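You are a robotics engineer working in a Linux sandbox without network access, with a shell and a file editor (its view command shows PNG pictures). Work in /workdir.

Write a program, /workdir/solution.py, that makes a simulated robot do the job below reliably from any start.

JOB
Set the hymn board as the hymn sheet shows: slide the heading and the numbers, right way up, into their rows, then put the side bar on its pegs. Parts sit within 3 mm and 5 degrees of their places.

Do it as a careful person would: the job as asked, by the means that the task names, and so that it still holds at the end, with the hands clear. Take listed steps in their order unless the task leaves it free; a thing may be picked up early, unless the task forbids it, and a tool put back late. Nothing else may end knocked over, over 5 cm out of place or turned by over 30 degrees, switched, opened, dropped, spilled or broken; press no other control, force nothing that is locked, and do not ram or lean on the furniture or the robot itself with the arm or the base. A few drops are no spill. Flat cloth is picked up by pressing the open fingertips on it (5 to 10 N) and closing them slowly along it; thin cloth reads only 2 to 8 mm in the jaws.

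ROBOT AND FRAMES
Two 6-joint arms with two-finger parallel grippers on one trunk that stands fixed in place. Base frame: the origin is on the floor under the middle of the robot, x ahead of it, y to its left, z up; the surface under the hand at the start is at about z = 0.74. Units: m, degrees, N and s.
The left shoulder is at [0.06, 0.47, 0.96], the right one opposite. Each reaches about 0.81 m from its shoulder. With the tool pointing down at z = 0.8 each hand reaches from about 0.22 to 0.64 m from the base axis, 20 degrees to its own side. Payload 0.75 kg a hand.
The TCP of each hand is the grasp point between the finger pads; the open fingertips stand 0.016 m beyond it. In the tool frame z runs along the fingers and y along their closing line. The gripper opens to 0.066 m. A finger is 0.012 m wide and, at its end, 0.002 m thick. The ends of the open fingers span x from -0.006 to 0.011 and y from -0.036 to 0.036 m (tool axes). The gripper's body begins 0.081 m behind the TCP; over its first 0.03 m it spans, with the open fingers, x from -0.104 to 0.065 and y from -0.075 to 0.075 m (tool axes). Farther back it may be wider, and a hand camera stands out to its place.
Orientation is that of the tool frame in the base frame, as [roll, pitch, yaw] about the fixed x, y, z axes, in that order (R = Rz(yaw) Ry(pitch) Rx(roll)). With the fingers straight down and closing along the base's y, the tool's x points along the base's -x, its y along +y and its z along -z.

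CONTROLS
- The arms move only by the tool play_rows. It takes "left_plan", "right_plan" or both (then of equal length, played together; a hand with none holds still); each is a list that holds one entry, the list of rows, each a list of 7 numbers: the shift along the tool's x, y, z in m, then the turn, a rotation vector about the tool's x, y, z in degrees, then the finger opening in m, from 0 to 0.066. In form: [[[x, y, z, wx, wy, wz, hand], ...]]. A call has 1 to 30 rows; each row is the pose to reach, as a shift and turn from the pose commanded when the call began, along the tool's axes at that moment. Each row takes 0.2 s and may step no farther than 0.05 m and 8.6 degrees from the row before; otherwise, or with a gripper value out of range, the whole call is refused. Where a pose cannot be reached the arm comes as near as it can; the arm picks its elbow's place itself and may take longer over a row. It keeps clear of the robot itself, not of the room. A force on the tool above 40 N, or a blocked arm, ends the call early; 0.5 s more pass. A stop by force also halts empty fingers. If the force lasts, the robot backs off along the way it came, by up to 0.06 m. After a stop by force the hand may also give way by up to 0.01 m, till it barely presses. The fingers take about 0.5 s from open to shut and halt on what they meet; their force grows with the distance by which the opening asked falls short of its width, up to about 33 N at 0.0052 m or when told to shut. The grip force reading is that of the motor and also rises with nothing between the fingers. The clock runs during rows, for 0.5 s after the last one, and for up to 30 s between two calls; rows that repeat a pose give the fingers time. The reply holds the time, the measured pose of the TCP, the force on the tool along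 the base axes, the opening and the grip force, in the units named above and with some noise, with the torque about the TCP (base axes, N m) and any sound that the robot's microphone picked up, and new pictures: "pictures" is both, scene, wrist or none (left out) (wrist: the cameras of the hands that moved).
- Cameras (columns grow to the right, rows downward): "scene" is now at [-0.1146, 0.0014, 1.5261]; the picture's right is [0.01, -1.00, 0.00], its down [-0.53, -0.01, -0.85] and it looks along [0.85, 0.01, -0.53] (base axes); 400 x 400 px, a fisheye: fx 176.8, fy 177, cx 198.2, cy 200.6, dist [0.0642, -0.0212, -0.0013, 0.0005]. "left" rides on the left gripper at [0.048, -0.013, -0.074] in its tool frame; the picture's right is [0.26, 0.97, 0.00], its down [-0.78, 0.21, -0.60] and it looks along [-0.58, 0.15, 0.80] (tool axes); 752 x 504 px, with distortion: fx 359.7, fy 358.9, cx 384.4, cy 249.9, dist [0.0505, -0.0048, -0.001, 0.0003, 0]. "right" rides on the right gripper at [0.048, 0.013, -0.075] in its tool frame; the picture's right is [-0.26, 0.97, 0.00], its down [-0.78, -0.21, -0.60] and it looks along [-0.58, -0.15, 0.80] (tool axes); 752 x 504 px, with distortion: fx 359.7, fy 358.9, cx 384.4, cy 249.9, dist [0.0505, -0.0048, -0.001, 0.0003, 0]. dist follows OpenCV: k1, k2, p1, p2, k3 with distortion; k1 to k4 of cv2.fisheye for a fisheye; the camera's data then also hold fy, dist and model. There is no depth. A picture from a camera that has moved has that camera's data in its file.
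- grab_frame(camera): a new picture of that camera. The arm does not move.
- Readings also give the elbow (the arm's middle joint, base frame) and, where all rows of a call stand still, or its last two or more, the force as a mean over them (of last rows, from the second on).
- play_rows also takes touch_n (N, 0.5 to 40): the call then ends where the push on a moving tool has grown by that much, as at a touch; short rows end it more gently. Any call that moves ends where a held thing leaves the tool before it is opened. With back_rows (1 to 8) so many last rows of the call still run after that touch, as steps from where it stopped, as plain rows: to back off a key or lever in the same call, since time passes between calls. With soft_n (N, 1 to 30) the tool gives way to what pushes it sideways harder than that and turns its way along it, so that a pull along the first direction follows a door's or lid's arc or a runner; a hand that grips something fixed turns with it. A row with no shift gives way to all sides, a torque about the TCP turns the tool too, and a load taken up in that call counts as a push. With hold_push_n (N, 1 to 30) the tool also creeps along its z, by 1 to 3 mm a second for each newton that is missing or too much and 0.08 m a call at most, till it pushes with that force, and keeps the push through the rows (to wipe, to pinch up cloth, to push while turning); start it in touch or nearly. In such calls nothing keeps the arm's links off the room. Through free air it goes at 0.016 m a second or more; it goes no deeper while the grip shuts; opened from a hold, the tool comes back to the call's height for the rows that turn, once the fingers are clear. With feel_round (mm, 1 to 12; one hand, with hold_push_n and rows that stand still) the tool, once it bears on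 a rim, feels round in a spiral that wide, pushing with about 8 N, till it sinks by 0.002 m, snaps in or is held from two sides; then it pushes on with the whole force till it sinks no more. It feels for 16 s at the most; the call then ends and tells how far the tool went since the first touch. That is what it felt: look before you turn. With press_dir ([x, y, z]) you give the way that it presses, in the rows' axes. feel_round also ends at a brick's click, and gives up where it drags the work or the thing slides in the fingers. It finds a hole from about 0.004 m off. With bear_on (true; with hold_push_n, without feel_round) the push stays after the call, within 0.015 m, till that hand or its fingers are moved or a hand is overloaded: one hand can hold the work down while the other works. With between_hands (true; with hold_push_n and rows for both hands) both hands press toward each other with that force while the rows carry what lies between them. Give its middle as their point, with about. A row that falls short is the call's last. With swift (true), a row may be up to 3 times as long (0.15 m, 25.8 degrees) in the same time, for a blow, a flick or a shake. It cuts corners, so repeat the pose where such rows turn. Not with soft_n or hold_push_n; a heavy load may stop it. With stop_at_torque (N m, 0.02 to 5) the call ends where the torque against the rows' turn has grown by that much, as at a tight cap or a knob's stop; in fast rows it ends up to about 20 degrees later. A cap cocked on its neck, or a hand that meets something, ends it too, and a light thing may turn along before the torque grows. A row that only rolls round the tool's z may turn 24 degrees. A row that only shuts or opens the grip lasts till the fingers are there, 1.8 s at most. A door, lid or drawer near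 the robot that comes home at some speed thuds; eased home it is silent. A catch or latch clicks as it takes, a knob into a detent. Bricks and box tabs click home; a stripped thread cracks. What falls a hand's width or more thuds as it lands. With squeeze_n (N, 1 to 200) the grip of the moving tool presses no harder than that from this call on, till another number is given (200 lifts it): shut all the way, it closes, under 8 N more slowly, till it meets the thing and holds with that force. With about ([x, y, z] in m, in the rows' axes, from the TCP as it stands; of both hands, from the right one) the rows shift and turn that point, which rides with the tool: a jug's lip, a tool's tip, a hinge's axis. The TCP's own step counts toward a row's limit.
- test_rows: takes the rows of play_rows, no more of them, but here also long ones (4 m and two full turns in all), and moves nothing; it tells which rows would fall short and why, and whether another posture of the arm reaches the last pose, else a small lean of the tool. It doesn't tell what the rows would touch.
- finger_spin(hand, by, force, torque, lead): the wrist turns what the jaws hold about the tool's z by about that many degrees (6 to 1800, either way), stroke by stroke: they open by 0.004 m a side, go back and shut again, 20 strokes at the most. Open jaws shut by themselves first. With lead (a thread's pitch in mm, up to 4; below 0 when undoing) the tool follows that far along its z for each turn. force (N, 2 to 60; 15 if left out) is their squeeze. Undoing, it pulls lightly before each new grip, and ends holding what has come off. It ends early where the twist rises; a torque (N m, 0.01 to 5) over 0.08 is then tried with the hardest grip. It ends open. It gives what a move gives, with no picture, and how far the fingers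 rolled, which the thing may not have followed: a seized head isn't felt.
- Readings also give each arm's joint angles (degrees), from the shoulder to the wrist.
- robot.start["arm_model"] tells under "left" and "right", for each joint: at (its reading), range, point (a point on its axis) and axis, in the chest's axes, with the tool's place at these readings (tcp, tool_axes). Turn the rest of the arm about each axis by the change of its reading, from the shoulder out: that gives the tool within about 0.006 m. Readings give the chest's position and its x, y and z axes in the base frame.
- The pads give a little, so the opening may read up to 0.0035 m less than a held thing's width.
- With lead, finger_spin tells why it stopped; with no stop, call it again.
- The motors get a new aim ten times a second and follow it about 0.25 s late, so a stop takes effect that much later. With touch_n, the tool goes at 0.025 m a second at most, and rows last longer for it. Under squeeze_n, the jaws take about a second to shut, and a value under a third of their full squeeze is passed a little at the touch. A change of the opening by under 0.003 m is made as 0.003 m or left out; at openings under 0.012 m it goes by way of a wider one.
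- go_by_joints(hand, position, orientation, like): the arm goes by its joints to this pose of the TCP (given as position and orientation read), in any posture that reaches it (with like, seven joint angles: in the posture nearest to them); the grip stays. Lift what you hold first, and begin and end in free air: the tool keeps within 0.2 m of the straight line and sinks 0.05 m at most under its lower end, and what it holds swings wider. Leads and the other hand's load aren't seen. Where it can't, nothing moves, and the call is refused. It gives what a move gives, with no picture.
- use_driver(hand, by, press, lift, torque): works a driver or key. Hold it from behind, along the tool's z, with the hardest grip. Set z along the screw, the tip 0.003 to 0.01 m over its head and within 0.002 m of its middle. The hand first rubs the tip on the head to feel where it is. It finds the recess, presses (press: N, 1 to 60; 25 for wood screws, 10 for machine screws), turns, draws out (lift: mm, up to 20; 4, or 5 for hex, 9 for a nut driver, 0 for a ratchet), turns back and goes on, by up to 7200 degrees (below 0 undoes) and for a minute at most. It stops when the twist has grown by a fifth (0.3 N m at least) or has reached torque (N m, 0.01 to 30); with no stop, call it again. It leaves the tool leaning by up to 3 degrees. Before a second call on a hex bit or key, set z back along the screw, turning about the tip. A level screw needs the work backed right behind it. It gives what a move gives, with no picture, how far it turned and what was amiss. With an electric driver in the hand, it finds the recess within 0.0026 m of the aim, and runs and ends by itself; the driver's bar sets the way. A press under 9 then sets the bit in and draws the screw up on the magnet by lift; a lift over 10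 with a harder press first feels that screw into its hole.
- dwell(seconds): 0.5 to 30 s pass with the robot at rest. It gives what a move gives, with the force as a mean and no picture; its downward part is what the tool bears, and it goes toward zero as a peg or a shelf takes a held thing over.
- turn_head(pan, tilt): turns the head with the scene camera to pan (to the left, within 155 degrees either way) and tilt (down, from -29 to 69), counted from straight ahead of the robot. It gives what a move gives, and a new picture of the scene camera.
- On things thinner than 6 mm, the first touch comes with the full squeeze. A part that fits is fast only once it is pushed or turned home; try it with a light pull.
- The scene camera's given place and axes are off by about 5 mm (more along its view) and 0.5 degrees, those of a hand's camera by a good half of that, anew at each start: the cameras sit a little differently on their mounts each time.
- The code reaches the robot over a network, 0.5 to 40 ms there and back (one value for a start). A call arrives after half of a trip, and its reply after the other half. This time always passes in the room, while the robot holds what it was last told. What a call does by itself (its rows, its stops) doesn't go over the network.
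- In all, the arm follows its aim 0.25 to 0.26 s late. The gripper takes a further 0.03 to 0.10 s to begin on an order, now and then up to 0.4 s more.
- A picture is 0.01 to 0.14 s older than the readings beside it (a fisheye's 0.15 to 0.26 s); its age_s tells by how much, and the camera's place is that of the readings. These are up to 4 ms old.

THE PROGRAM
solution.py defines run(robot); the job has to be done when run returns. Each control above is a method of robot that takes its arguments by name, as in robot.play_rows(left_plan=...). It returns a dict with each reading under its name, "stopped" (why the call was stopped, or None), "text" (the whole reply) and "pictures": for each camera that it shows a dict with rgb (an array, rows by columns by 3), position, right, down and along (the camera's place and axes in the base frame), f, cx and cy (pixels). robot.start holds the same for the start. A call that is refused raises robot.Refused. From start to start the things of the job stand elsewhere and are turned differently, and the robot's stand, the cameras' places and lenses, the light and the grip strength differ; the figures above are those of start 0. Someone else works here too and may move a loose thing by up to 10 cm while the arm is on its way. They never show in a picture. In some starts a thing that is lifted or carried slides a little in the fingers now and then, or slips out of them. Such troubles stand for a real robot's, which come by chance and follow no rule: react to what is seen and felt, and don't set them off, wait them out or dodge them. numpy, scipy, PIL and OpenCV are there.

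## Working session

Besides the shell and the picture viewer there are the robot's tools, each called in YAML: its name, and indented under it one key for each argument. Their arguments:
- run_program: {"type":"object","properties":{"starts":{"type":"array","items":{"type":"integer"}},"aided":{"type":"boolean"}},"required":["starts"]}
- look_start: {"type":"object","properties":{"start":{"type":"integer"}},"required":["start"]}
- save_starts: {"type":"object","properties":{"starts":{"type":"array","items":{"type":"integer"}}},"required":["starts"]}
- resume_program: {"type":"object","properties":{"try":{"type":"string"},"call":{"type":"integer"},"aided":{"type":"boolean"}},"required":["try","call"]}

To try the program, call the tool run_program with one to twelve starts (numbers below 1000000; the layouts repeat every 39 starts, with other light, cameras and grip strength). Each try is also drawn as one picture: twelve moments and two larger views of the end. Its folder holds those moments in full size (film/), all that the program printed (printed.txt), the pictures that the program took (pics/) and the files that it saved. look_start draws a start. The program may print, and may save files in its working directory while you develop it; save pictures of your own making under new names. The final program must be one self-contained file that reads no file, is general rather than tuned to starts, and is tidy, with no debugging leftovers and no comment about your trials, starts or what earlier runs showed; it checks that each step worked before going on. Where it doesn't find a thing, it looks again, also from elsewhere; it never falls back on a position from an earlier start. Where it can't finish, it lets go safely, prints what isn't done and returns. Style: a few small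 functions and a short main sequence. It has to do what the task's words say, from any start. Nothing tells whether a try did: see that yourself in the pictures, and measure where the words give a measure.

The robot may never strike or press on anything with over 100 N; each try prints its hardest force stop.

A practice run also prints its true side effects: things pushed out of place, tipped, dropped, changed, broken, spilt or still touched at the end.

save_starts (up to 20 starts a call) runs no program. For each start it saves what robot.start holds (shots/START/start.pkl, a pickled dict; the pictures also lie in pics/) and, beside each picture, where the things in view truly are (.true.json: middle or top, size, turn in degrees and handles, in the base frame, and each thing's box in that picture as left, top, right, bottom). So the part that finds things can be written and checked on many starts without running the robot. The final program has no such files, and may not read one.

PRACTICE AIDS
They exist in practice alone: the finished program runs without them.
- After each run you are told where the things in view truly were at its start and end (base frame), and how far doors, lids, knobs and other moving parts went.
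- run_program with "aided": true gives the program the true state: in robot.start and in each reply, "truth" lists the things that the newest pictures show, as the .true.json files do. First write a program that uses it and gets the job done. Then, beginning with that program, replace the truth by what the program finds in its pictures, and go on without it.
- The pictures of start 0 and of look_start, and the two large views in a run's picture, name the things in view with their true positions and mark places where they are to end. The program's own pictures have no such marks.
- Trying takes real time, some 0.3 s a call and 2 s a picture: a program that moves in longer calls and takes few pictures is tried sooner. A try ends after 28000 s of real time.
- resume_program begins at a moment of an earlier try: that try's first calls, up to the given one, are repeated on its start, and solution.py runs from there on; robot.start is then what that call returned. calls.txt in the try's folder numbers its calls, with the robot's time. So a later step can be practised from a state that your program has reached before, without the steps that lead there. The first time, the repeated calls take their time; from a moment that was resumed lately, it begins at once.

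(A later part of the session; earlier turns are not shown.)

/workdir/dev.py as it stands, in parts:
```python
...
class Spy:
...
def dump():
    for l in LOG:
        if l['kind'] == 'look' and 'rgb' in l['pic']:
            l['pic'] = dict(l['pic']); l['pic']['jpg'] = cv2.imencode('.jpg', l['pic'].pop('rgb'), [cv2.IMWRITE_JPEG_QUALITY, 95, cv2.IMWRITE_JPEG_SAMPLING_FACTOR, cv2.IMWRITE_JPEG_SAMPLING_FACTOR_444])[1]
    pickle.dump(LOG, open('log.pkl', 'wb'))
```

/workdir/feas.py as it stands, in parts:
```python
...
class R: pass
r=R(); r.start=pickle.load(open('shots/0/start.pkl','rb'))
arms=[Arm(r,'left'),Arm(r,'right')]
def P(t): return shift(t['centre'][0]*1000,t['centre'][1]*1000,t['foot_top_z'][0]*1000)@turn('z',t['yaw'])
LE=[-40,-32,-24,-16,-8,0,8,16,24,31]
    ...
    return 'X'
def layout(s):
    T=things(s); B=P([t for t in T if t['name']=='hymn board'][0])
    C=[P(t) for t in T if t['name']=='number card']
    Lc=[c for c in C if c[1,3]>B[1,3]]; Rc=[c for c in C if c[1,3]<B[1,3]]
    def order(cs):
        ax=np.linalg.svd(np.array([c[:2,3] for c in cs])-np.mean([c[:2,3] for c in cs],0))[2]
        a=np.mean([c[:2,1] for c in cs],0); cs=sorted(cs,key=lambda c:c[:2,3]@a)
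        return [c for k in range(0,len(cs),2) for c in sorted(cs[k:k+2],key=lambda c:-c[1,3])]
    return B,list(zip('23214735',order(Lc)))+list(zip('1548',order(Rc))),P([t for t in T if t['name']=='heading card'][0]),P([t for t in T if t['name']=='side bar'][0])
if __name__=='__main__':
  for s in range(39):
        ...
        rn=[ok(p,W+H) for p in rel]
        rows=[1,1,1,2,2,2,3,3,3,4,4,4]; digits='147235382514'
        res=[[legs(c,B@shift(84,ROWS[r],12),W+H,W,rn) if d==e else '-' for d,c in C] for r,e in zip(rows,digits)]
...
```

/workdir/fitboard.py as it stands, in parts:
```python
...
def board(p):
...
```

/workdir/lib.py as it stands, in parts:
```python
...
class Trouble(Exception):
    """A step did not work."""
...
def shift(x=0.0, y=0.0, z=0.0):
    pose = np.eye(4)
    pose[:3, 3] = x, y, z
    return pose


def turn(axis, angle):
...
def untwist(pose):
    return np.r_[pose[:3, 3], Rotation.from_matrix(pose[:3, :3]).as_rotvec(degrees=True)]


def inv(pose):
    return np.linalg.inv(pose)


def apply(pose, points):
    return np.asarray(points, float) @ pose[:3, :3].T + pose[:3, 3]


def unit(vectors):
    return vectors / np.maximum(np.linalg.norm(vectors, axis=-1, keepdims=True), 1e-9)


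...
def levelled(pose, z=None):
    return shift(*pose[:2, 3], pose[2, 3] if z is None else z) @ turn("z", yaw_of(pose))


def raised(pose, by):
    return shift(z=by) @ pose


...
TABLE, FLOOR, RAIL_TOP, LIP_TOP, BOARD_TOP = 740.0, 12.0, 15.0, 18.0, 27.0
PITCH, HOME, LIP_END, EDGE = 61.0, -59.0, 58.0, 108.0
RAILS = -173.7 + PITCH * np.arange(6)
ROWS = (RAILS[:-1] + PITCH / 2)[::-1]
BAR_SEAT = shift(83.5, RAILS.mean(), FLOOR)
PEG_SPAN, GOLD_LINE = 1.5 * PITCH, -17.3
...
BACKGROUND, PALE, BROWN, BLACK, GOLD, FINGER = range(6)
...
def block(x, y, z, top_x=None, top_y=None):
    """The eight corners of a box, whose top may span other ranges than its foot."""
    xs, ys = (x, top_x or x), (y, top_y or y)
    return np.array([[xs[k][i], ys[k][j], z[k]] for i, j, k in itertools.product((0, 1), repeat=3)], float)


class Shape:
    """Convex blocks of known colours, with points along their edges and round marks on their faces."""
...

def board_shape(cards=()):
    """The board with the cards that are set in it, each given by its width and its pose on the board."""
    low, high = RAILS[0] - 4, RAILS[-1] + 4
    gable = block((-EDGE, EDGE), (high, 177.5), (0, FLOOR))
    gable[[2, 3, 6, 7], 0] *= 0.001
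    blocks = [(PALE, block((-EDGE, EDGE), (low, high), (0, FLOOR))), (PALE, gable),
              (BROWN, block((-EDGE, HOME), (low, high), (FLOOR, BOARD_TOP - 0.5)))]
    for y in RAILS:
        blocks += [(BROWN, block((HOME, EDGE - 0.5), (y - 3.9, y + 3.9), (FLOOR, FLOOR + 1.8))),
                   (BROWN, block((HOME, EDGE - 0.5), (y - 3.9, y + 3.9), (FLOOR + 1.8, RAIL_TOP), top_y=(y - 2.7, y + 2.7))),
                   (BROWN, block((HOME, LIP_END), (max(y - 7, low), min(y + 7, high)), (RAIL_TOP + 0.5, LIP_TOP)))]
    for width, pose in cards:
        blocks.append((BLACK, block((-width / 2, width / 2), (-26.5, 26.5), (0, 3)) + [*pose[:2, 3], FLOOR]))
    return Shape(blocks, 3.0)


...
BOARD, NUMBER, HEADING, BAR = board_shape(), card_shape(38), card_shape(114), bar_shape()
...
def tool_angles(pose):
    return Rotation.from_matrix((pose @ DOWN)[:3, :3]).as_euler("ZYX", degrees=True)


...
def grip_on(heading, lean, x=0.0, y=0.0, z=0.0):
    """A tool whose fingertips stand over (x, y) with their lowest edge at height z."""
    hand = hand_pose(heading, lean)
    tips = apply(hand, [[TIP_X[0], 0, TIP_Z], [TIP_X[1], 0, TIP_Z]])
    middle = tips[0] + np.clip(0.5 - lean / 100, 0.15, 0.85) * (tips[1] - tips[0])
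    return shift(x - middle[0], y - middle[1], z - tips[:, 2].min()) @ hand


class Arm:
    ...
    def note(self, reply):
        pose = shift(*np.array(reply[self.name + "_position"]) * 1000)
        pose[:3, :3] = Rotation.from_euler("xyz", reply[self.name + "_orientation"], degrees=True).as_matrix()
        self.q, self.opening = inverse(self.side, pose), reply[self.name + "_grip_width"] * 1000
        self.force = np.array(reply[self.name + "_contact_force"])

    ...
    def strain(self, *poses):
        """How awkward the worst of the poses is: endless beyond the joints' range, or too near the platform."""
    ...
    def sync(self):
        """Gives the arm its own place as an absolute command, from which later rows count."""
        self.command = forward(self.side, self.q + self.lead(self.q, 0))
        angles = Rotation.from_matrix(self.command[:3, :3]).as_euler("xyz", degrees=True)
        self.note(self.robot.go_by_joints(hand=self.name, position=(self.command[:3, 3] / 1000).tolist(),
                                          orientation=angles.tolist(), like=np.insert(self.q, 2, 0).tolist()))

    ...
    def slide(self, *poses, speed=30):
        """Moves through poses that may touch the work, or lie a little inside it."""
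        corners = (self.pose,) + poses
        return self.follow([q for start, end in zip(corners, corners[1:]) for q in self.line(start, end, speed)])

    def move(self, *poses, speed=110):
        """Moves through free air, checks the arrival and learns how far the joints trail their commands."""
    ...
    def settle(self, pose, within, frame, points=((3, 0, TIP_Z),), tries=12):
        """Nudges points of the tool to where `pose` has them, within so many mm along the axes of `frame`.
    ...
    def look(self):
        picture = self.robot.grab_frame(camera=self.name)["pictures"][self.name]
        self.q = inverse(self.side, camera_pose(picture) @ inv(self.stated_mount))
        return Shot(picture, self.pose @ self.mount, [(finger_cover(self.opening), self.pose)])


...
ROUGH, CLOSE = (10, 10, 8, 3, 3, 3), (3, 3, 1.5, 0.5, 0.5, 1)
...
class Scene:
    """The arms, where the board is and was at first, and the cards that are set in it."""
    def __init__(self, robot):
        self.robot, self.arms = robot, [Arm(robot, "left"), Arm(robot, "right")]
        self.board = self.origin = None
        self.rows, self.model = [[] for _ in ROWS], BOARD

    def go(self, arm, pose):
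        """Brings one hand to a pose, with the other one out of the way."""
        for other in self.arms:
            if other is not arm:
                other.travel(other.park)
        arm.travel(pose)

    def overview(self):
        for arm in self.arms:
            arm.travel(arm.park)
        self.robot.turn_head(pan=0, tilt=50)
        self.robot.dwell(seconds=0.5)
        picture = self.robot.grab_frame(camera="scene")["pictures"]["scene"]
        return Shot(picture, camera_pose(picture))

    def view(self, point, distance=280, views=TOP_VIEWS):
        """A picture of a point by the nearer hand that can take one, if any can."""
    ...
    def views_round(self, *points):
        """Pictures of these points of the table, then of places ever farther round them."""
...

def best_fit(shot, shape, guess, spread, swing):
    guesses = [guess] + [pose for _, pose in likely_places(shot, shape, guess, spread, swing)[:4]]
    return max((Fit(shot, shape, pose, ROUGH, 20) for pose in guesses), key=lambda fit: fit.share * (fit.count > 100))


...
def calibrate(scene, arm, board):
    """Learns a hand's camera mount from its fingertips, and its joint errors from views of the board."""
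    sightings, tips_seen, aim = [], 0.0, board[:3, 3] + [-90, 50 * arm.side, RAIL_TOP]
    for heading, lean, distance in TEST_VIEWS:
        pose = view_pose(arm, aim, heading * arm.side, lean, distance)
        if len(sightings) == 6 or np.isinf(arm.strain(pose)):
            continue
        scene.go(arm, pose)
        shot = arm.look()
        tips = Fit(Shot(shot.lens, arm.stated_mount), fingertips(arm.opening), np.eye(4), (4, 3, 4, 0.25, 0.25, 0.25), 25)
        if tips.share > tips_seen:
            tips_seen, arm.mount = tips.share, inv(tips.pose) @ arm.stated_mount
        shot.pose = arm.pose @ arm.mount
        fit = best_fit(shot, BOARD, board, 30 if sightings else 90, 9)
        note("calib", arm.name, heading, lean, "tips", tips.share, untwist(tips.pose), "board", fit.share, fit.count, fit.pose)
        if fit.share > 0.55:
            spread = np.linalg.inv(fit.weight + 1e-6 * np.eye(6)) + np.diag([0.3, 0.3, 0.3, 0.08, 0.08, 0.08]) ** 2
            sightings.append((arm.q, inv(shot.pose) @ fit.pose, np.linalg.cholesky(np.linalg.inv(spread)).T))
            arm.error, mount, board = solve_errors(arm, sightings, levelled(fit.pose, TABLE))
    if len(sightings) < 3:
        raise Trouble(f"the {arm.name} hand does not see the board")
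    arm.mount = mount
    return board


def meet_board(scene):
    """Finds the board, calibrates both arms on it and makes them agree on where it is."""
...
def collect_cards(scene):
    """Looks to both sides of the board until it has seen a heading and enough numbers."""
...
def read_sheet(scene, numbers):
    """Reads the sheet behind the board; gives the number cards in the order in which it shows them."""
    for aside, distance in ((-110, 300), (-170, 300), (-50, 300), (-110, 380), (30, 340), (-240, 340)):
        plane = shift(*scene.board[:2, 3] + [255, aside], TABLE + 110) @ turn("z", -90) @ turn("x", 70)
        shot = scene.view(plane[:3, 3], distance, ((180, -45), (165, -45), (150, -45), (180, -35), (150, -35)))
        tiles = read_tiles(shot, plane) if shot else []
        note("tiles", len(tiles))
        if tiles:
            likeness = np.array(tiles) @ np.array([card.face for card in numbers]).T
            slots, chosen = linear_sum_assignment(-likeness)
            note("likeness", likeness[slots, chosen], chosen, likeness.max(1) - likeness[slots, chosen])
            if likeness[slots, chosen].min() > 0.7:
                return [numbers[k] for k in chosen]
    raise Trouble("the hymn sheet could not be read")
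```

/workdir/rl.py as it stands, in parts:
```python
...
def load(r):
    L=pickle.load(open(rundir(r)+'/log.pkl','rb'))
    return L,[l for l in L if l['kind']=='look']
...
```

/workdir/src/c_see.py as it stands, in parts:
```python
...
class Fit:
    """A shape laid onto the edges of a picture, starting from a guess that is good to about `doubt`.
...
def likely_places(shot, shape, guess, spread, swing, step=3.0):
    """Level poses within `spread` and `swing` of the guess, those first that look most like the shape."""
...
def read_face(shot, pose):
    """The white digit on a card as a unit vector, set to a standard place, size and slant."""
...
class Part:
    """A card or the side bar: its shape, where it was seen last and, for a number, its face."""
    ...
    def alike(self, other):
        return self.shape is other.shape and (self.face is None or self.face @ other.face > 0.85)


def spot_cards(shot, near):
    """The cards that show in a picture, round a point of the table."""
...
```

```bash
cd /workdir && python3 - <<'E'
s=open('src/b_shapes.py').read()
s=s.replace('''def board_shape(cards=()):
    """The board with the cards that are set in it, each given by its width and its pose on the board."""
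''','''def board_shape(filled=()):
    """The board with the cards that are set in it: for each row its y and the range of x that they fill."""
''')
s=s.replace('''    for width, pose in cards:
        blocks.append((BLACK, block((-width / 2, width / 2), (-26.5, 26.5), (0, 3)) + [*pose[:2, 3], FLOOR]))
    return Shape(blocks, 3.0)
''','''    blocks += [(BLACK, block(span, (y - 26.5, y + 26.5), (FLOOR, RAIL_TOP))) for y, span in filled]
    return Shape(blocks, 3.0)
''')
open('src/b_shapes.py','w').write(s)
s=open('src/c_see.py').read()
s=s.replace("self.face @ other.face > 0.85","self.face @ other.face > 0.9")
open('src/c_see.py','w').write(s)
s=open('src/e_survey.py').read()
s=s.replace('''        self.rows, self.model = [[] for _ in ROWS], BOARD
''','''        self.filled, self.model = {}, BOARD
''')
s=s.replace('''    """Reads the sheet behind the board; gives the number cards in the order in which it shows them."""''','''    """Reads the sheet behind the board; gives a sample card for each of its digits, in reading order."""''')
s=s.replace(".min() > 0.7:",".min() > 0.9:")
s+='''

def find_again(scene, shape, last, wrong=lambda pose: False):
    """Finds the board or the bar: near where it was seen last, else wherever the head's camera suggests."""
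    def guesses():
        yield from [last] if last is not None else []
        for _, pose in likely_places(scene.overview(), shape, shift(480, 0, TABLE), 650, 90 if shape is BAR else 180)[:6]:
            yield pose

    for guess in guesses():
        for distance in (280, 340):
            shot = None if wrong(guess) else scene.view(guess[:3, 3] + [0, 0, RAIL_TOP], distance)
            fit = shot and best_fit(shot, shape, guess, 110, 45 if shape is BAR else 15, wrong)
            note("find", guess, *([fit.share, fit.count, fit.pose] if fit else []))
            if fit and fit.share > 0.6:
                return fit.pose
    raise Trouble(f"the {'side bar' if shape is BAR else 'board'} was not found")


def find_bar(scene, last=None):
    """The side bar, which is not to be mistaken for the bar that is fixed to the board."""
    fixed = scene.board @ shift(-BAR_SEAT[0, 3], BAR_SEAT[1, 3])
    pose = find_again(scene, BAR, last, lambda pose: np.all(np.abs(inv(fixed) @ pose)[:2, 3] < (25, 160)))
    return pose @ turn("z", 0 if pose[:3, 0] @ scene.board[:3, 0] > 0 else 180)


def find_card(scene, card):
    """A loose card like this one, as near as may be to where that was seen last."""
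    def is_set(other):
        x, y, z = (inv(scene.board) @ other.pose)[:3, 3]
        return z < RAIL_TOP + 1 and any(abs(y - row) < 5 and HOME < x < span[1] - 10 for row, span in scene.filled.items())

    for shot, near in scene.views_round(card.pose[:3, 3]):
        twins = [other.pose for other in spot_cards(shot, near) if card.alike(other) and not is_set(other)]
        note("twins", *twins)
        if twins:
            return min(twins, key=lambda pose: np.linalg.norm(pose[:2, 3] - card.pose[:2, 3]))
    raise Trouble("a card was not found again")
'''
s=s.replace('''def best_fit(shot, shape, guess, spread, swing):
    guesses = [guess] + [pose for _, pose in likely_places(shot, shape, guess, spread, swing)[:4]]
    return max((Fit(shot, shape, pose, ROUGH, 20) for pose in guesses), key=lambda fit: fit.share * (fit.count > 100))
''','''def best_fit(shot, shape, guess, spread, swing, wrong=lambda pose: False):
    """The best fit from the guess and the likely places round it, if any has enough of an outline."""
    guesses = [guess] + [pose for _, pose in likely_places(shot, shape, guess, spread, swing) if not wrong(pose)][:4]
    fits = [Fit(shot, shape, pose, ROUGH, 20) for pose in guesses]
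    return max((fit for fit in fits if fit.count > 100 and not wrong(fit.pose)), key=lambda fit: fit.share, default=None)
''')
s=s.replace('''"board", fit.share, fit.count, fit.pose)
        if fit.share > 0.55:''','''"board", *([fit.share, fit.count, fit.pose] if fit else []))
        if fit and fit.share > 0.55:''')
open('src/e_survey.py','w').write(s)
E
cat > src/f_plan.py <<'E'


# ---------------------------------------------------------------- choosing hands and grips

# How awkward each lean of the hand is: leaning back, its camera sees the work ever more from the side.
LEANS = {20: 0.0, 12: 0.1, 26: 0.1, 31: 0.3, 4: 0.2, -4: 0.4, -12: 0.7, -20: 1.0, -28: 1.5, -36: 2.2, -42: 3.0}
RELAY_COST = 2.5


def grips_for(shape):
    """Grips in the part's frame: how awkward each is, the tool's pose, and whether it suits the part's place."""
    if shape is BAR:
        return [(cost + max(lean, 0) / 40, turn("z", heading) @ grip_on(0, lean, -15, 0, 7), True)
                for lean, cost in LEANS.items() for heading in (90, -90)]
    if shape is HEADING:
        return [(cost + extra, grip_on(heading, lean, x), True)
                for lean, cost in LEANS.items() for heading in (0, 180) for x, extra in ((30, 0), (47, 0.4))]
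    return [(cost + 0.3 * (heading % 180 == 0), grip_on(heading, lean), heading % 180 != 0)
            for lean, cost in LEANS.items() for heading in (0, 90, 180, 270)]


def way_in(shape, row):
    """The poses of a part on its way into the board: where to look, where to aim, and down into its place."""
    if shape is BAR:
        return [shift(45, 0, 45) @ BAR_SEAT, raised(BAR_SEAT, 15), raised(BAR_SEAT, -3)]
    if shape is HEADING:
        return [shift(x, row, FLOOR + z) @ turn("y", -tilt) @ shift(HEADING.size[0] / 2)
                for x, z, tilt in ((70, 18, 3), (68, 4, 3), (68, -1.5, 3), (48, -1.5, 2))]
    return [shift(81, row, FLOOR + z) for z in (18, 4, -1.5)]


def relays(scene, shape):
    """Places on top of the board where a part can be left for the other hand, or for another grip."""
    if shape is BAR:
        places = [shift(x, BAR_SEAT[1, 3] + y * PITCH, LIP_TOP) for x in (-30, 0, 30) for y in (-1.5, -0.5, 0.5, 1.5)]
    else:
        lips = np.clip(RAILS, RAILS[0] + 1.5, RAILS[-1] - 1.5)
        places = [shift(x, y, LIP_TOP) @ turn("z", angle) for y in lips
                  for x in ((-30, 0, 30) if shape is NUMBER else (5, 25)) for angle in (0, 180)]
    return [place for place in places if apply(scene.board @ place, shape.corners[0])[:, 0].min() > 205]


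def grip_costs(scene, grips, *poses):
    """For each hand and grip, how awkward it is to hold the part in these poses."""
    return np.array([[cost + arm.strain(*(pose @ grip for pose in poses)) for cost, grip, _ in grips] for arm in scene.arms])


def entry_costs(scene, grips, board, way):
    return 1.5 * grip_costs(scene, grips, *(board @ pose for pose in way)) + [0 if suits else np.inf for *_, suits in grips]


def next_leg(scene, part, way):
    """The cost of the best route to the part's place, and the hand, grip and way for its first leg."""
    grips = grips_for(part.shape)
    here, there = grip_costs(scene, grips, part.pose, raised(part.pose, 45)), entry_costs(scene, grips, scene.board, way)
    routes = [((here + there).min(), here + there, way)]
    for place in relays(scene, part.shape) if routes[0][0] > RELAY_COST else ():
        stop = grip_costs(scene, grips, scene.board @ place)
        cost = (here + stop).min() + RELAY_COST + (stop + there).min()
        routes.append((cost, here + stop, [raised(place, z) for z in (20, 5, -1.5)]))
    cost, first, way = min(routes, key=lambda route: route[0])
    arm, grip = np.unravel_index(first.argmin(), first.shape)
    return cost, scene.arms[arm], grips[grip][1], way


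def best_stroke(scene, start, end, leans=LEANS):
    """The cost, hand and posture for moving two fingertips, set along x, from one pose to another."""
    hands = [(cost, grip_on(heading, lean)) for lean, cost in leans.items() for heading in (90, -90)]
    return min(((cost + arm.strain(start @ hand, end @ hand), arm, hand) for arm in scene.arms for cost, hand in hands),
               key=lambda stroke: stroke[0])


def pusher(x, row, opening):
    """Fingertips that push a row: the right one behind the card's edge, while the left one rides on its face."""
    return shift(x, row, FLOOR + 1.1) @ turn("y", np.degrees(1.9 / opening)) @ shift(-opening / 2)


def place_to_work(scene, shape, row):
    """Where the board has to lie for a row to be in easy reach: as near to its first place as will do."""
    def cost(board):
        stroke = best_stroke(scene, board @ pusher(104, row, 23), board @ pusher(46, row, 23))
        return max(entry_costs(scene, grips_for(shape), board, way_in(shape, row)).min(), stroke[0])

    if cost(scene.origin) < 3:
        return scene.origin
    pulled = [shift(-pull) @ scene.origin for pull in range(30, 151, 15)]
    good = [board for board in pulled if cost(shift(15) @ board) < 2] or [min(pulled, key=cost)]
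    return scene.board if cost(scene.board) < 2.5 else good[0]
E
cat > src/g_steps.py <<'E'


# ---------------------------------------------------------------- steps

def on_board(scene, part):
    return inv(scene.board) @ part.pose


def observe(scene, arm, part=None, doubt=(4, 4, 3, 3, 3, 3)):
    """Measures the part, and the board if the hand is over it, in one picture."""
    shot, cover = arm.look(), [(part.shape, part.pose)] if part else []
    if np.all(np.abs(apply(inv(scene.board), arm.pose[:3, 3])[:2]) < (175, 210)):
        fit = Fit(shot, scene.model, scene.board, CLOSE, 14, cover)
        note("  board", fit.share, fit.count, fit.pose, untwist(inv(scene.board) @ fit.pose))
        if fit.share > 0.45:
            scene.board = fit.pose
        elif not part or np.all(np.abs(on_board(scene, part)[:2, 3]) < (140, 180)):
            raise Trouble("the board is not where it was")
    if part:
        fit = Fit(shot, part.shape, part.pose, doubt, 18, [(scene.model, raised(scene.board, -1.5))])
        note("  part", fit.share, fit.count, inv(scene.board) @ fit.pose, untwist(inv(part.pose) @ fit.pose))
        if fit.share < 0.45:
            raise Trouble("a part is not where it was")
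        part.pose = fit.pose
    return shot


def check_hold(scene, arm, part, hold):
    """Measures how the part sits in the fingers now."""
    part.pose = arm.pose @ inv(hold)
    observe(scene, arm, part)
    return inv(part.pose) @ arm.pose


def take(scene, arm, part, grip):
    """Looks at the part from close by and closes the fingers on it; gives the tool's pose in the part's frame."""
    width = part.shape.size[:2] @ np.abs(grip[:2, 1])
    arm.asked = 66
    scene.go(arm, raised(part.pose @ grip, 32))
    shot = observe(scene, arm, part)
    if part.face is not None:
        note("  face", read_face(shot, part.pose) @ part.face)
        if read_face(shot, part.pose) @ part.face < 0.8:
            raise Trouble("another card lies in this one's place")
    arm.grip(min(width + 14, 66))
    arm.move(raised(part.pose @ grip, 1), speed=30)
    ok = arm.settle(part.pose @ grip, (1.5, 1.5, 0.6), part.pose)
    note("  at", ok, inv(part.pose) @ arm.pose @ inv(grip))
    arm.grip(0, squeeze_n=30 if part.shape is BAR else 8)
    note("  shut", arm.opening, inv(part.pose) @ arm.pose @ inv(grip))
    if abs(arm.opening - width) > 4:
        raise Trouble("the fingers missed the part")
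    return inv(part.pose) @ arm.pose


def let_go(arm):
    """Opens the fingers a little, lifts them clear and opens them fully."""
    if arm.asked == 0:
        arm.grip(min(arm.opening + 7, 66))
    arm.slide(raised(arm.pose, 32), speed=50)
    arm.grip(66)


def put(scene, arm, part, hold, way):
    """Brings the held part down its way; lifts it and aims anew if it has not gone in."""
    points = [[0, y, 0] for y in (-PEG_SPAN, PEG_SPAN)] if part.shape is BAR else [[19 - part.shape.size[0] / 2, 0, 0]]
    within = (0.5, 0.5, 1.5) if part.shape is BAR else (1.2, 0.5, 1) if way[-1][2, 3] < RAIL_TOP else (1.5, 1.5, 1.5)
    for _ in range(3):
        scene.go(arm, scene.board @ way[0] @ hold)
        hold = check_hold(scene, arm, part, hold)
        arm.slide(*(scene.board @ raised(way[1], z) @ hold for z in {max(way[0][2, 3] - way[1][2, 3] - 14, 1), 1}), speed=25)
        ok = arm.settle(scene.board @ way[1] @ hold, within, scene.board, apply(inv(hold), points))
        note("  aim", ok, inv(scene.board @ way[1]) @ arm.pose @ inv(hold))
        for pose in way[2:]:
            arm.slide(scene.board @ pose @ hold, speed=12)
            note("  down", inv(scene.board @ pose) @ arm.pose @ inv(hold), arm.force)
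        hold = check_hold(scene, arm, part, hold)
        miss = np.abs(apply(on_board(scene, part), points) - apply(way[-1], points)).max(0)
        note("  miss", miss)
        if np.all(miss < (6, 1.3 * within[1] + 0.6, 6 if part.shape is BAR else 4)):
            break
        arm.slide(*(scene.board @ pose @ hold for pose in way[-2:0:-1]), raised(scene.board @ way[1] @ hold, 14), speed=25)
    else:
        raise Trouble("the part does not go in")
    let_go(arm)
    observe(scene, arm, part)


def carry(scene, part, way):
    """Takes the part one leg farther; if that fails while the hand still holds it, puts it back."""
    cost, arm, grip, way = next_leg(scene, part, way)
    note("carry", part.shape.size[0], cost, arm.name, tool_angles(grip), grip[:2, 3], way[-1])
    if np.isinf(cost):
        raise Trouble("no hand can bring the part to its place")
    hold, source = take(scene, arm, part, grip), part.pose
    try:
        arm.move(raised(arm.pose, 35), speed=60)
        hold = check_hold(scene, arm, part, hold)
        put(scene, arm, part, hold, way)
    except Trouble:
        if arm.asked == 0:
            part.pose = arm.pose @ inv(hold)
        if arm.asked == 0 and arm.opening > 30:
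            arm.travel(raised(source @ hold, 12))
            arm.slide(raised(source @ hold, -1), speed=15)
            part.pose = source
        raise


def push(scene, card, row, stop):
    """Pushes a card that lies between the rails to the left, until its right edge is at `stop`."""
    def stroke():
        start = on_board(scene, card)[0, 3] + card.shape.size[0] / 2 + 4
        opening, end = (62, EDGE - 14) if start > EDGE + 3 else (23, stop)
        return opening, scene.board @ pusher(start, row, opening), scene.board @ pusher(end, row, opening)

    opening, start, end = stroke()
    cost, arm, hand = best_stroke(scene, start, end)
    note("push", cost, arm.name, tool_angles(hand), opening)
    if np.isinf(cost):
        raise Trouble("no hand can push this row")
    scene.go(arm, raised(start @ hand, 25))
    observe(scene, arm, card)
    opening, start, end = stroke()
    arm.grip(opening)
    arm.move(raised(start @ hand, 6), speed=30)
    arm.settle(raised(start @ hand, 6), (1.5, 2.5, 2.5), scene.board)
    arm.slide(raised(start @ hand, -3.5), speed=15)
    note("  press", inv(start) @ arm.pose @ inv(hand), arm.force, arm.opening)
    arm.slide(raised(end @ hand, -3.5), speed=30)
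    note("  pushed", inv(end) @ arm.pose @ inv(hand), arm.force)
    edge = min(apply(inv(scene.board) @ arm.pose @ inv(hand), [opening / 2, 0, 0])[0], (inv(scene.board) @ start)[0, 3] + opening / 2)
    card.pose = scene.board @ shift(edge - card.shape.size[0] / 2, row, FLOOR)
    let_go(arm)
    observe(scene, arm, card)


def shift_board(scene, goal):
    """Slides the board along the table, with two fingertips set behind a rail."""
    for _ in range(4):
        travel = goal[:3, 3] - scene.board[:3, 3]
        if np.linalg.norm(travel[:2]) < 13:
            return
        strokes = []
        for row in ROWS:
            hook = shift(-8, row + 9 * np.sign(travel @ scene.board[:3, 1]), (RAIL_TOP if row in scene.filled else FLOOR) - 2)
            end = shift(*7 * unit(travel[:2])) @ levelled(goal, scene.board[2, 3]) @ hook
            cost, arm, hand = best_stroke(scene, scene.board @ hook, end, {0: 0, 10: 0.1, -10: 0.3, 20: 0.5, -20: 1})
            strokes.append((cost + 3 * (row in scene.filled), arm, hook @ hand, end @ hand))
        cost, arm, hook, end = min(strokes, key=lambda stroke: stroke[0])
        note("shift", travel, cost, arm.name, hook)
        if np.isinf(cost):
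            raise Trouble("no hand can shift the board")
        scene.go(arm, raised(scene.board @ hook, 40))
        observe(scene, arm)
        arm.grip(56)
        arm.move(raised(scene.board @ hook, 10), speed=40)
        arm.slide(scene.board @ hook, speed=15)
        start = arm.pose
        arm.slide(end, speed=35)
        note("  shifted", inv(end) @ arm.pose, arm.force)
        scene.board = shift(*arm.pose[:2, 3] - start[:2, 3]) @ scene.board
        let_go(arm)
        scene.board = find_again(scene, scene.model, levelled(scene.board, TABLE))
    raise Trouble("the board does not slide")


def keep_trying(scene, part, step):
    """Repeats a step until it reports success; after trouble, frees the hands and finds board and part anew."""
    for _ in range(14):
        try:
            if step():
                return
        except Trouble as trouble:
            print("trying again:", trouble)
            note("trouble")
            free_hands(scene)
            scene.board = find_again(scene, scene.model, levelled(scene.board, TABLE))
            part.pose = find_bar(scene, levelled(part.pose, TABLE)) if part.shape is BAR else find_card(scene, part)
    raise Trouble("a part could not be set")


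def free_hands(scene):
    for arm in scene.arms:
        if arm.asked < 66 or arm.pose[2, 3] < TABLE + 60:
            let_go(arm)


def set_card(scene, card, row):
    """Lays a card between the rails of a row and pushes it in, behind those that are there."""
    total = card.shape.size[0] + np.ptp(scene.filled.get(row, [0]))

    def step():
        x, y, z, *tilt, yaw = untwist(shift(0, -row, -FLOOR) @ on_board(scene, card))
        edge = x + card.shape.size[0] / 2
        if abs(y) > 1.8 or abs(yaw) > 4 or abs(z) > 2.2 or not HOME < x < EDGE + 3:
            shift_board(scene, place_to_work(scene, card.shape, row))
            carry(scene, card, way_in(card.shape, row))
        elif edge > max(52, HOME + total + 1.3):
            push(scene, card, row, max(46, HOME + total - 4))
        else:
            scene.filled[row] = (edge - total, edge)
            scene.model = board_shape(scene.filled.items())
            note("SET", row, edge)
            return True

    keep_trying(scene, card, step)


def set_bar(scene):
    bar = Part(BAR, find_bar(scene))

    def step():
        holes = [[0, y, 0] for y in (-PEG_SPAN, PEG_SPAN)]
        if np.abs(apply(on_board(scene, bar), holes) - apply(BAR_SEAT, holes)).max() < 3:
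            note("SET bar", on_board(scene, bar))
            return True
        carry(scene, bar, way_in(BAR, None))

    keep_trying(scene, bar, step)
E
cat > src/h_main.py <<'E'


# ---------------------------------------------------------------- the job

def set_hymn_board(scene):
    meet_board(scene)
    heading, numbers = collect_cards(scene)
    digits = read_sheet(scene, numbers)
    checkpoint(scene, heading, numbers, digits)
    set_card(scene, heading, ROWS[0])
    for digit, row in zip(digits, np.repeat(ROWS[1:], 3)):
        card = min(filter(digit.alike, numbers), key=lambda card: next_leg(scene, card, way_in(NUMBER, row))[0])
        numbers.remove(card)
        set_card(scene, card, row)
    shift_board(scene, scene.origin)
    set_bar(scene)


def run(robot):
    scene = Scene(robot)
    try:
        for arm in scene.arms:
            arm.sync()
        set_hymn_board(scene)
    except Trouble as trouble:
        print("The job is not done:", trouble)
    free_hands(scene)
    for arm in scene.arms:
        arm.travel(arm.park)
E
cat >> dev.py <<'E'


def checkpoint(*state):
    pass


_run = run
def run(robot):
    try:
        _run(Spy(robot))
    finally:
        dump()
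E
./build.sh dev.py
cat > feas2.py <<'E'
from lib import *
import lib,pickle,sys,time
lib.note=lambda *a:None
from truthlib import things
exec(open('feas.py').read().split('def P(t)')[1].join(['def P(t)','']).split('LE=')[0]); exec('def layout'+open('feas.py').read().split('def layout')[1].split('if __name__')[0])
class R: pass
r=R(); r.start=pickle.load(open('shots/0/start.pkl','rb'))
def lean(g): return round(-tool_angles(g)[1]) if abs(tool_angles(g)[2])<90 else 99
for s in ([int(a) for a in sys.argv[1:]] or range(39)):
    t=time.time()
    sc=Scene(r); B,C,H,Bar=layout(s); sc.board=sc.origin=B; out=[]
    def route(part,way):
        o=''
        for k in range(3):
            c,a,g,w=next_leg(sc,part,way)
            if np.isinf(c): return 'INF'
            o+=f'{a.name[0]}{lean(g)}'
            if k==0: c0=c
            if w is way: return o+(f'({c0:.0f})' if c0>4.5 else '')
            part.pose=sc.board@raised(w[-1],1.5)
        return o+'LOOP'
    def pull(shape,row):
        b=place_to_work(sc,shape,row); d=b[0,3]-sc.board[0,3]; sc.board=b
        if abs(d)>1: out.append(f'[{d:+.0f}]')
    pull(HEADING,ROWS[0]); out.append('H:'+route(Part(HEADING,H),way_in(HEADING,ROWS[0])))
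    out.append('p%.1f'%best_stroke(sc,sc.board@pusher(166,ROWS[0],62),sc.board@pusher(94,ROWS[0],62))[0])
    for d,row in zip('147235382514',np.repeat(ROWS[1:],3)):
        pull(NUMBER,row)
        cs=[c for c in C if c[0]==d]
        c=cs[0] if len(cs)==1 else min(cs,key=lambda c:next_leg(sc,Part(NUMBER,c[1]),way_in(NUMBER,row))[0])
        C=[x for x in C if x is not c]; out.append(route(Part(NUMBER,c[1]),way_in(NUMBER,row)))
    sc.board=sc.origin
    Bar=Bar@turn('z',0 if Bar[:3,0]@B[:3,0]>0 else 180)
    print(s,B[:2,3].round(),*out,'B:'+route(Part(BAR,Bar),way_in(BAR,None)),round(time.time()-t),flush=True)
E
(python3 feas2.py $(seq 0 2 38) > fa.txt 2>&1 &) ; python3 feas2.py $(seq 1 2 37) > fb.txt 2>&1; sleep 5; cat fa.txt fb.txt | sort -n
```

```text
0 [448.  61.] [-30] H:r20 p0.1 [+30] r20 r20 l26 l12 l20 l20 l4 r20 l4 r20 l20 l20 B:l4r12 1
1 [431.  46.] H:r26 p0.3 r4 r20 l20r20 l20 l20 l20 l4 r20 l4 r20 l12 l12 B:l4r4 2
2 [524. -62.] [-30] H:r20 p0.0 [+30] r12 r12 l20r20 l20r20 l20r20 r4 l20r20 r20 l20r20 l31r20 l20r20 l20r20 B:l-20r4(6) 4
3 [391.  27.] H:r20 p0.0 r4 r20 l31 l12 l20 l20 l4 r20 l4 r20 l20 l20 B:l4r4 1
4 [434.  39.] H:r20 p0.1 r4 r20 l20r20 l20 l20 l26 l4 r20 l4 r20 l4 l4 B:l4r4 2
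5 [529.  98.] H:INF p0.0 l20 l20 l20 l20 l20 l4 l26l20 r20l20 l20 r20l26 r20l26 r26l26 B:l-4 3
6 [436. 141.] H:r20l31(5) p1.7 l20 l20 l12 l12 l12 l20 l12 r20 l20 l4 l20 l20 B:l-4 1
7 [457. 115.] [-30] H:r31 p3.9 [+30] l12 l12 l12 l4 l20 l20 l20 r20 l20 r12 r12 r12 B:l-12 1
8 [449. -48.] H:r20 p0.0 r4 r12 l20r20 l20r20 l20r20 r20 l20r20 r20 l20r20 l20r20 l20r20 l20r20 B:l-12r4(5) 4
9 [583.  61.] [-150] H:INF p0.4 r20 r20 l26 l20 l20 r12 [+150] l31 r20 l12r20 l31 l20 l20 B:l-12r31(7) 2
10 [469.  50.] [-45] H:r20 p0.1 [+45] r20 r20 l20r20 l26 l26 l26 l20 r12 l12 r20 l12 l12 B:l-4r12 2
11 [483. -60.] H:r20 p0.0 r20 r20 l20r20 l20r20 l20r20 r20 l20r20 r20 l20r20 l26r20 l20r20 l20r20 B:l-4r4 4
12 [456. -28.] H:r20 p0.0 r4 r12 l20r20 l20r20 l20r20 r20 l20r20 r20 l20r20 l20r20 l20r20 l20r20 B:l-4r4 4
13 [550. -44.] [-60] H:r26 p0.0 [+60] r20 r20 l20r20 l20r20 l20r20 r12 l26r20 r20 l20r20 l31r20 l20r20 l26r20 B:l12r4 4
14 [500. 154.] [-75] H:r31l26(5) p0.5 [+75] l31 l20l20 l20 l-4 l4 l20 l4 r26 l12 r20 l20 r20 B:l20 2
15 [451. -50.] H:r20 p0.0 r4 r12 l20r20 l20r20 l20r20 r20 l20r20 r20 l20r20 l20r20 l20r20 l20r20 B:l-12r4(5) 4
16 [558. 122.] [-135] H:r31 p3.2 l20 l20 l20 [+135] l20 l26 l26 l12 r31 l12 r20 r20 r20 B:l4l31(7) 2
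17 [432.  58.] H:r20l20 p0.0 l20 l20 l20 l20 l20 l20 l12 r20l20 l20 r20l20 r20l20 r20l20 B:l4 2
18 [431.  67.] [-30] H:r20 p0.1 [+30] r12 r20 l20 l12 l20 l20 l4 r20 l4 r20 l20 l20 B:l4r4 1
19 [438. 112.] H:r26 p3.7 l26 l12 l12 l4 l20 l20 l20 r20 l20 r12 l20 r4 B:l-12 1
20 [535.  46.] [-105] H:r20 p0.2 r20 r20 l20r20 [+105] l20r20 l20r20 r20 l31 r20 l20r20 l20 l20 l20 B:l4r12 4
21 [479.  58.] [-75] H:r20 p0.1 [+75] r20 r26 l20r26 l20r20 l26 r12 l12 r12 l12 l20 l12 l4 B:l4r4 2
22 [453. -24.] H:r20 p0.0 r4 r20 l20r20 l20r20 l20r20 r20 l20r20 r20 l20r20 l20r20 l20r20 l20r20 B:l-4r4 4
23 [500.   7.] [-30] H:r20 p0.1 [+30] r12 r20 l20r20 l20r20 l20r20 r4 l20r20 r20 l20r20 l26 l26 l26 B:l4r4 4
24 [372.  61.] H:r20 p0.0 l20 r20 l20 l4 l20 l20 l20 r20 l20 r20 r20 l20 B:l4r4 1
25 [434.   7.] H:r20 p0.0 r4 r12 l20r20 l20r20 l20r20 r12 l20r20 r20 l20r20 l20r20 l20r20 l20r20 B:l4r4 4
26 [527.  18.] [-75] H:r20 p0.1 [+75] r26 r26 l20r26 l20r20 l20r20 r20 l20r20 r20 l20r20 l31 l20 l20 B:l-4r4 4
27 [529. 108.] [-135] H:r26 p3.4 r20 r20 l20 [+135] l20 l26 l26 l12 r20 l12 r20 l12 l20 B:l4r31(6) 2
28 [526.  43.] [-90] H:r20 p0.1 r20 r20 l31 [+90] l20r20 l20r20 r20 l26 r20 l26 l20 l20 l20 B:l-4r12 3
29 [454. 120.] [-45] H:r31 p2.0 [+45] l12 l12 l12 l4 l20 l20 l20 r20 l20 r12 r12 r12 B:l12 1
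30 [550. 117.] [-120] H:r31 p4.2 l20 l20 l20 [+120] l20 l20 l20 l12 r31 l4 r20 r20 r20 B:l4l31(7) 2
31 [494. -23.] H:r20 p0.1 r12 r20 l20r20 l20r20 l20r20 r12 l20r20 r20 l20r20 l20r20 l20r20 l20r20 B:l4r4 4
32 [526.  95.] [-135] H:r20 p0.9 l20 r20 l20 [+135] l20 l26 l26 l12 r20 l12 r20 r20 l4 B:l4r26(5) 2
33 [501.  70.] [-105] H:r20 p0.1 l20 l20 l20 [+105] l26 l26 r20 l20 r20 l12 l20 r20 r20 B:l4r12 1
34 [477.  22.] [-30] H:r20 p0.1 [+30] r12 r12 l20r20 l20r20 l20r20 r4 l31 r20 l26 l20 l20 l20 B:l4r4 3
35 [417. 151.] H:r31 p0.1 l12 l20 l20 l20 l20 l20 l20 r20 l20 r4 l12 l20 B:l4 1
36 [447. -12.] H:r20 p0.0 r20 r20 l20r20 l20r20 l20r20 r20 l31 r20 l20r20 l-20 l-20 l-20 B:l4r4 3
37 [474.  63.] [-75] H:r20 p0.1 [+75] r26 r26 l31 l20 l20 l20 l20 r20 l4 r20 l12 l12 B:l4r20 1
```

run_program:
  starts: [0]

```text
start 0: the program ran to its end; ended at 1463 s after 860 calls; force stops 0; side effects: none; picture: runs/021_start0/film.png
truly, at the start (base frame, m): hymn board middle [0.448, 0.061, 0.754], turned -98.0 degrees; side bar middle [0.406, 0.461, 0.747], turned 85.0 degrees; number card middle [0.377, 0.265, 0.754], turned -87.0 degrees; number card middle [0.459, 0.333, 0.754], turned -91.0 degrees; number card middle [0.459, 0.265, 0.754], turned -91.0 degrees; number card middle [0.295, 0.333, 0.754], turned -92.0 degrees; number card middle [0.541, 0.333, 0.754], turned -89.0 degrees; number card middle [0.353, -0.191, 0.754], turned -91.0 degrees; number card middle [0.295, 0.265, 0.754], turned -90.0 degrees; number card middle [0.435, -0.19, 0.754], turned -88.0 degrees; number card middle [0.377, 0.333, 0.754], turned -90.0 degrees; number card middle [0.541, 0.265, 0.754], turned -91.0 degrees; number card middle [0.352, -0.123, 0.754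], turned -89.0 degrees; number card middle [0.434, -0.122, 0.754], turned -87.0 degrees; heading card middle [0.541, -0.154, 0.754], turned -88.0 degrees; card rest middle [0.476, -0.155, 0.746], turned -89.0 degrees
truly, at the end (base frame, m): hymn board middle [0.441, 0.055, 0.754], turned -98.0 degrees; side bar middle [0.406, 0.461, 0.747], turned 85.0 degrees; number card middle [0.377, 0.265, 0.754], turned -87.0 degrees; number card middle [0.459, 0.333, 0.754], turned -91.0 degrees; number card middle [0.459, 0.265, 0.754], turned -91.0 degrees; number card middle [0.295, 0.333, 0.754], turned -92.0 degrees; number card middle [0.541, 0.333, 0.754], turned -89.0 degrees; number card middle [0.353, -0.191, 0.754], turned -91.0 degrees; number card middle [0.295, 0.265, 0.754], turned -90.0 degrees; number card middle [0.435, -0.19, 0.754], turned -88.0 degrees; number card middle [0.377, 0.333, 0.754], turned -90.0 degrees; number card middle [0.541, 0.265, 0.754], turned -91.0 degrees; number card middle [0.356, -0.119, 0.754], turned -89.0 degrees; number card middle [0.434, -0.122, 0.754], turned -87.0 degrees; heading card middle [0.541, 0.042, 0.754], turned -98.0 degrees; brass keeper middle [0.297, -0.465, 0.748], turned -98.0 degrees
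6 53.6 739.7 0. -0.4 -96.7] [-0.02 0.08 -0.05 -0.05 -0.23 0.02]
804/162   part 0.52 69 [80.1 41. 15.2 -1.3 -1.1 0.7] [ 0.07 0.68 0.81 -1.87 -1.39 0.73]
804/162   miss [0.89 1.21 4.7 ]
trying again: the part does not go in
807/162 trouble
813/163 find [446.6 53.6 740. 0. 0. -96.7] 0.80 695 [444.6 52. 739.9 0.1 -0.7 -96.7]
816/164 twins [ 364.6 -120.6 750.3 0.2 -0.4 -87.4]
816/164 carry 38.00 0.00 right [ 90. -20. -0.] [-0. -6.67] [81. 39.8 10.5 0. 0. 0. ]
818/165   part 1.00 164 [181.5 -59.3 10.1 0.5 0.5 9.3] [ 0.57 -0.09 1.86 0.39 0.11 -0.02]
818/165   face 0.97126466
820/165   at True [ 0. -1.1 0.3 0.1 0.1 -0. ]
821/165   shut 37.60 [ 1.1 -1.1 -0.9 0.1 -0.2 0.1]
823/166   part 0.95 127 [182.8 -60. 45.6 0.5 1.1 9.4] [0.68 0. 0.33 0.01 0.46 0.06]
825/167   board 0.86 171 [446.4 53.5 739.7 -0.1 -0.2 -96.6] [-1.68 1.63 -0.14 -0.21 0.49 0.13]
825/167   part 0.72 96 [84.6 39.8 31.7 -0.1 -1.9 -0.7] [-0.37 0.16 0.37 -0.43 -1.5 -0.01]
833/167   aim True [ 0.7 -0.2 -0.1 -0.2 -0.1 -0.2]
834/167   down [-1.8 0.5 4.1 0.3 0.3 0.3] [-7. -8.9 5.9]
835/168   board 0.84 146 [446.9 53.6 739.8 0. -0.5 -96.7] [-0.19 0.42 0.09 0.1 -0.23 -0.08]
835/168   part 0.51 67 [79.6 40.9 15.4 -1.6 -1.5 1.1] [ 0.21 0.85 1.29 -1.86 -1.99 0.75]
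835/168   miss [1.37 1.06 4.9 ]
837/169   board 0.88 176 [446.5 53.7 740.1 0.1 -0.1 -96.6] [-0.03 -0.36 0.28 0.12 0.31 0.01]
837/169   part 0.65 88 [80.4 38.9 29.5 0.1 -0.8 -0.2] [-0.28 -0.11 0.11 0.62 -0.24 -0.28]
839/169   aim True [-1.1 0.4 0.7 0.1 0.1 0. ]
840/169   down [-1.8 1.6 5.9 0.5 0.4 0.2] [-4.8 -5.5 7.9]
841/170   board 0.88 159 [446.8 53.7 739.8 0.1 -0.4 -96.7] [-0.06 0.34 -0.33 -0.06 -0.23 -0.03]
841/170   part 0.65 89 [78.7 41.1 16. 1.8 -0.4 -0.3] [-0.59 0.01 -0.53 1.28 -1.06 -0.53]
841/170   miss [2.26 1.29 5.47]
843/171   board 0.86 181 [446.5 53.2 740.1 0.1 -0.1 -96.6] [ 0.52 -0.3 0.32 0.06 0.31 0.06]
843/171   part 0.75 100 [79.9 41. 30. 0.2 2.8 0.2] [-0.12 -0.35 -1.18 0.22 2.98 0.03]
845/171   aim True [ 1. -0.4 -0.2 -0. -0.6 -0.2]
846/171   down [-1.5 1.1 3.9 0.5 0.1 0.2] [0.5 3.4 8.5]
847/172   board 0.82 146 [446.8 53.6 739.8 0.1 -0.3 -96.7] [-0.41 0.23 -0.32 -0.01 -0.27 -0.05]
847/172   part 0.59 80 [79.8 41.3 15.2 1.3 -0.8 -0. ] [-0.11 0.54 0.82 0.8 -1.14 -0.24]
847/172   miss [1.21 1.47 4.66]
trying again: the part does not go in
850/172 trouble
856/173 find [446.8 53.6 740. 0. 0. -96.7] 0.81 701 [444.3 52.1 739.9 0.1 -0.7 -96.7]
859/174 twins [ 365.5 -120.6 750.4 0.7 0.3 -87.4]
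The job is not done: a part could not be set
```

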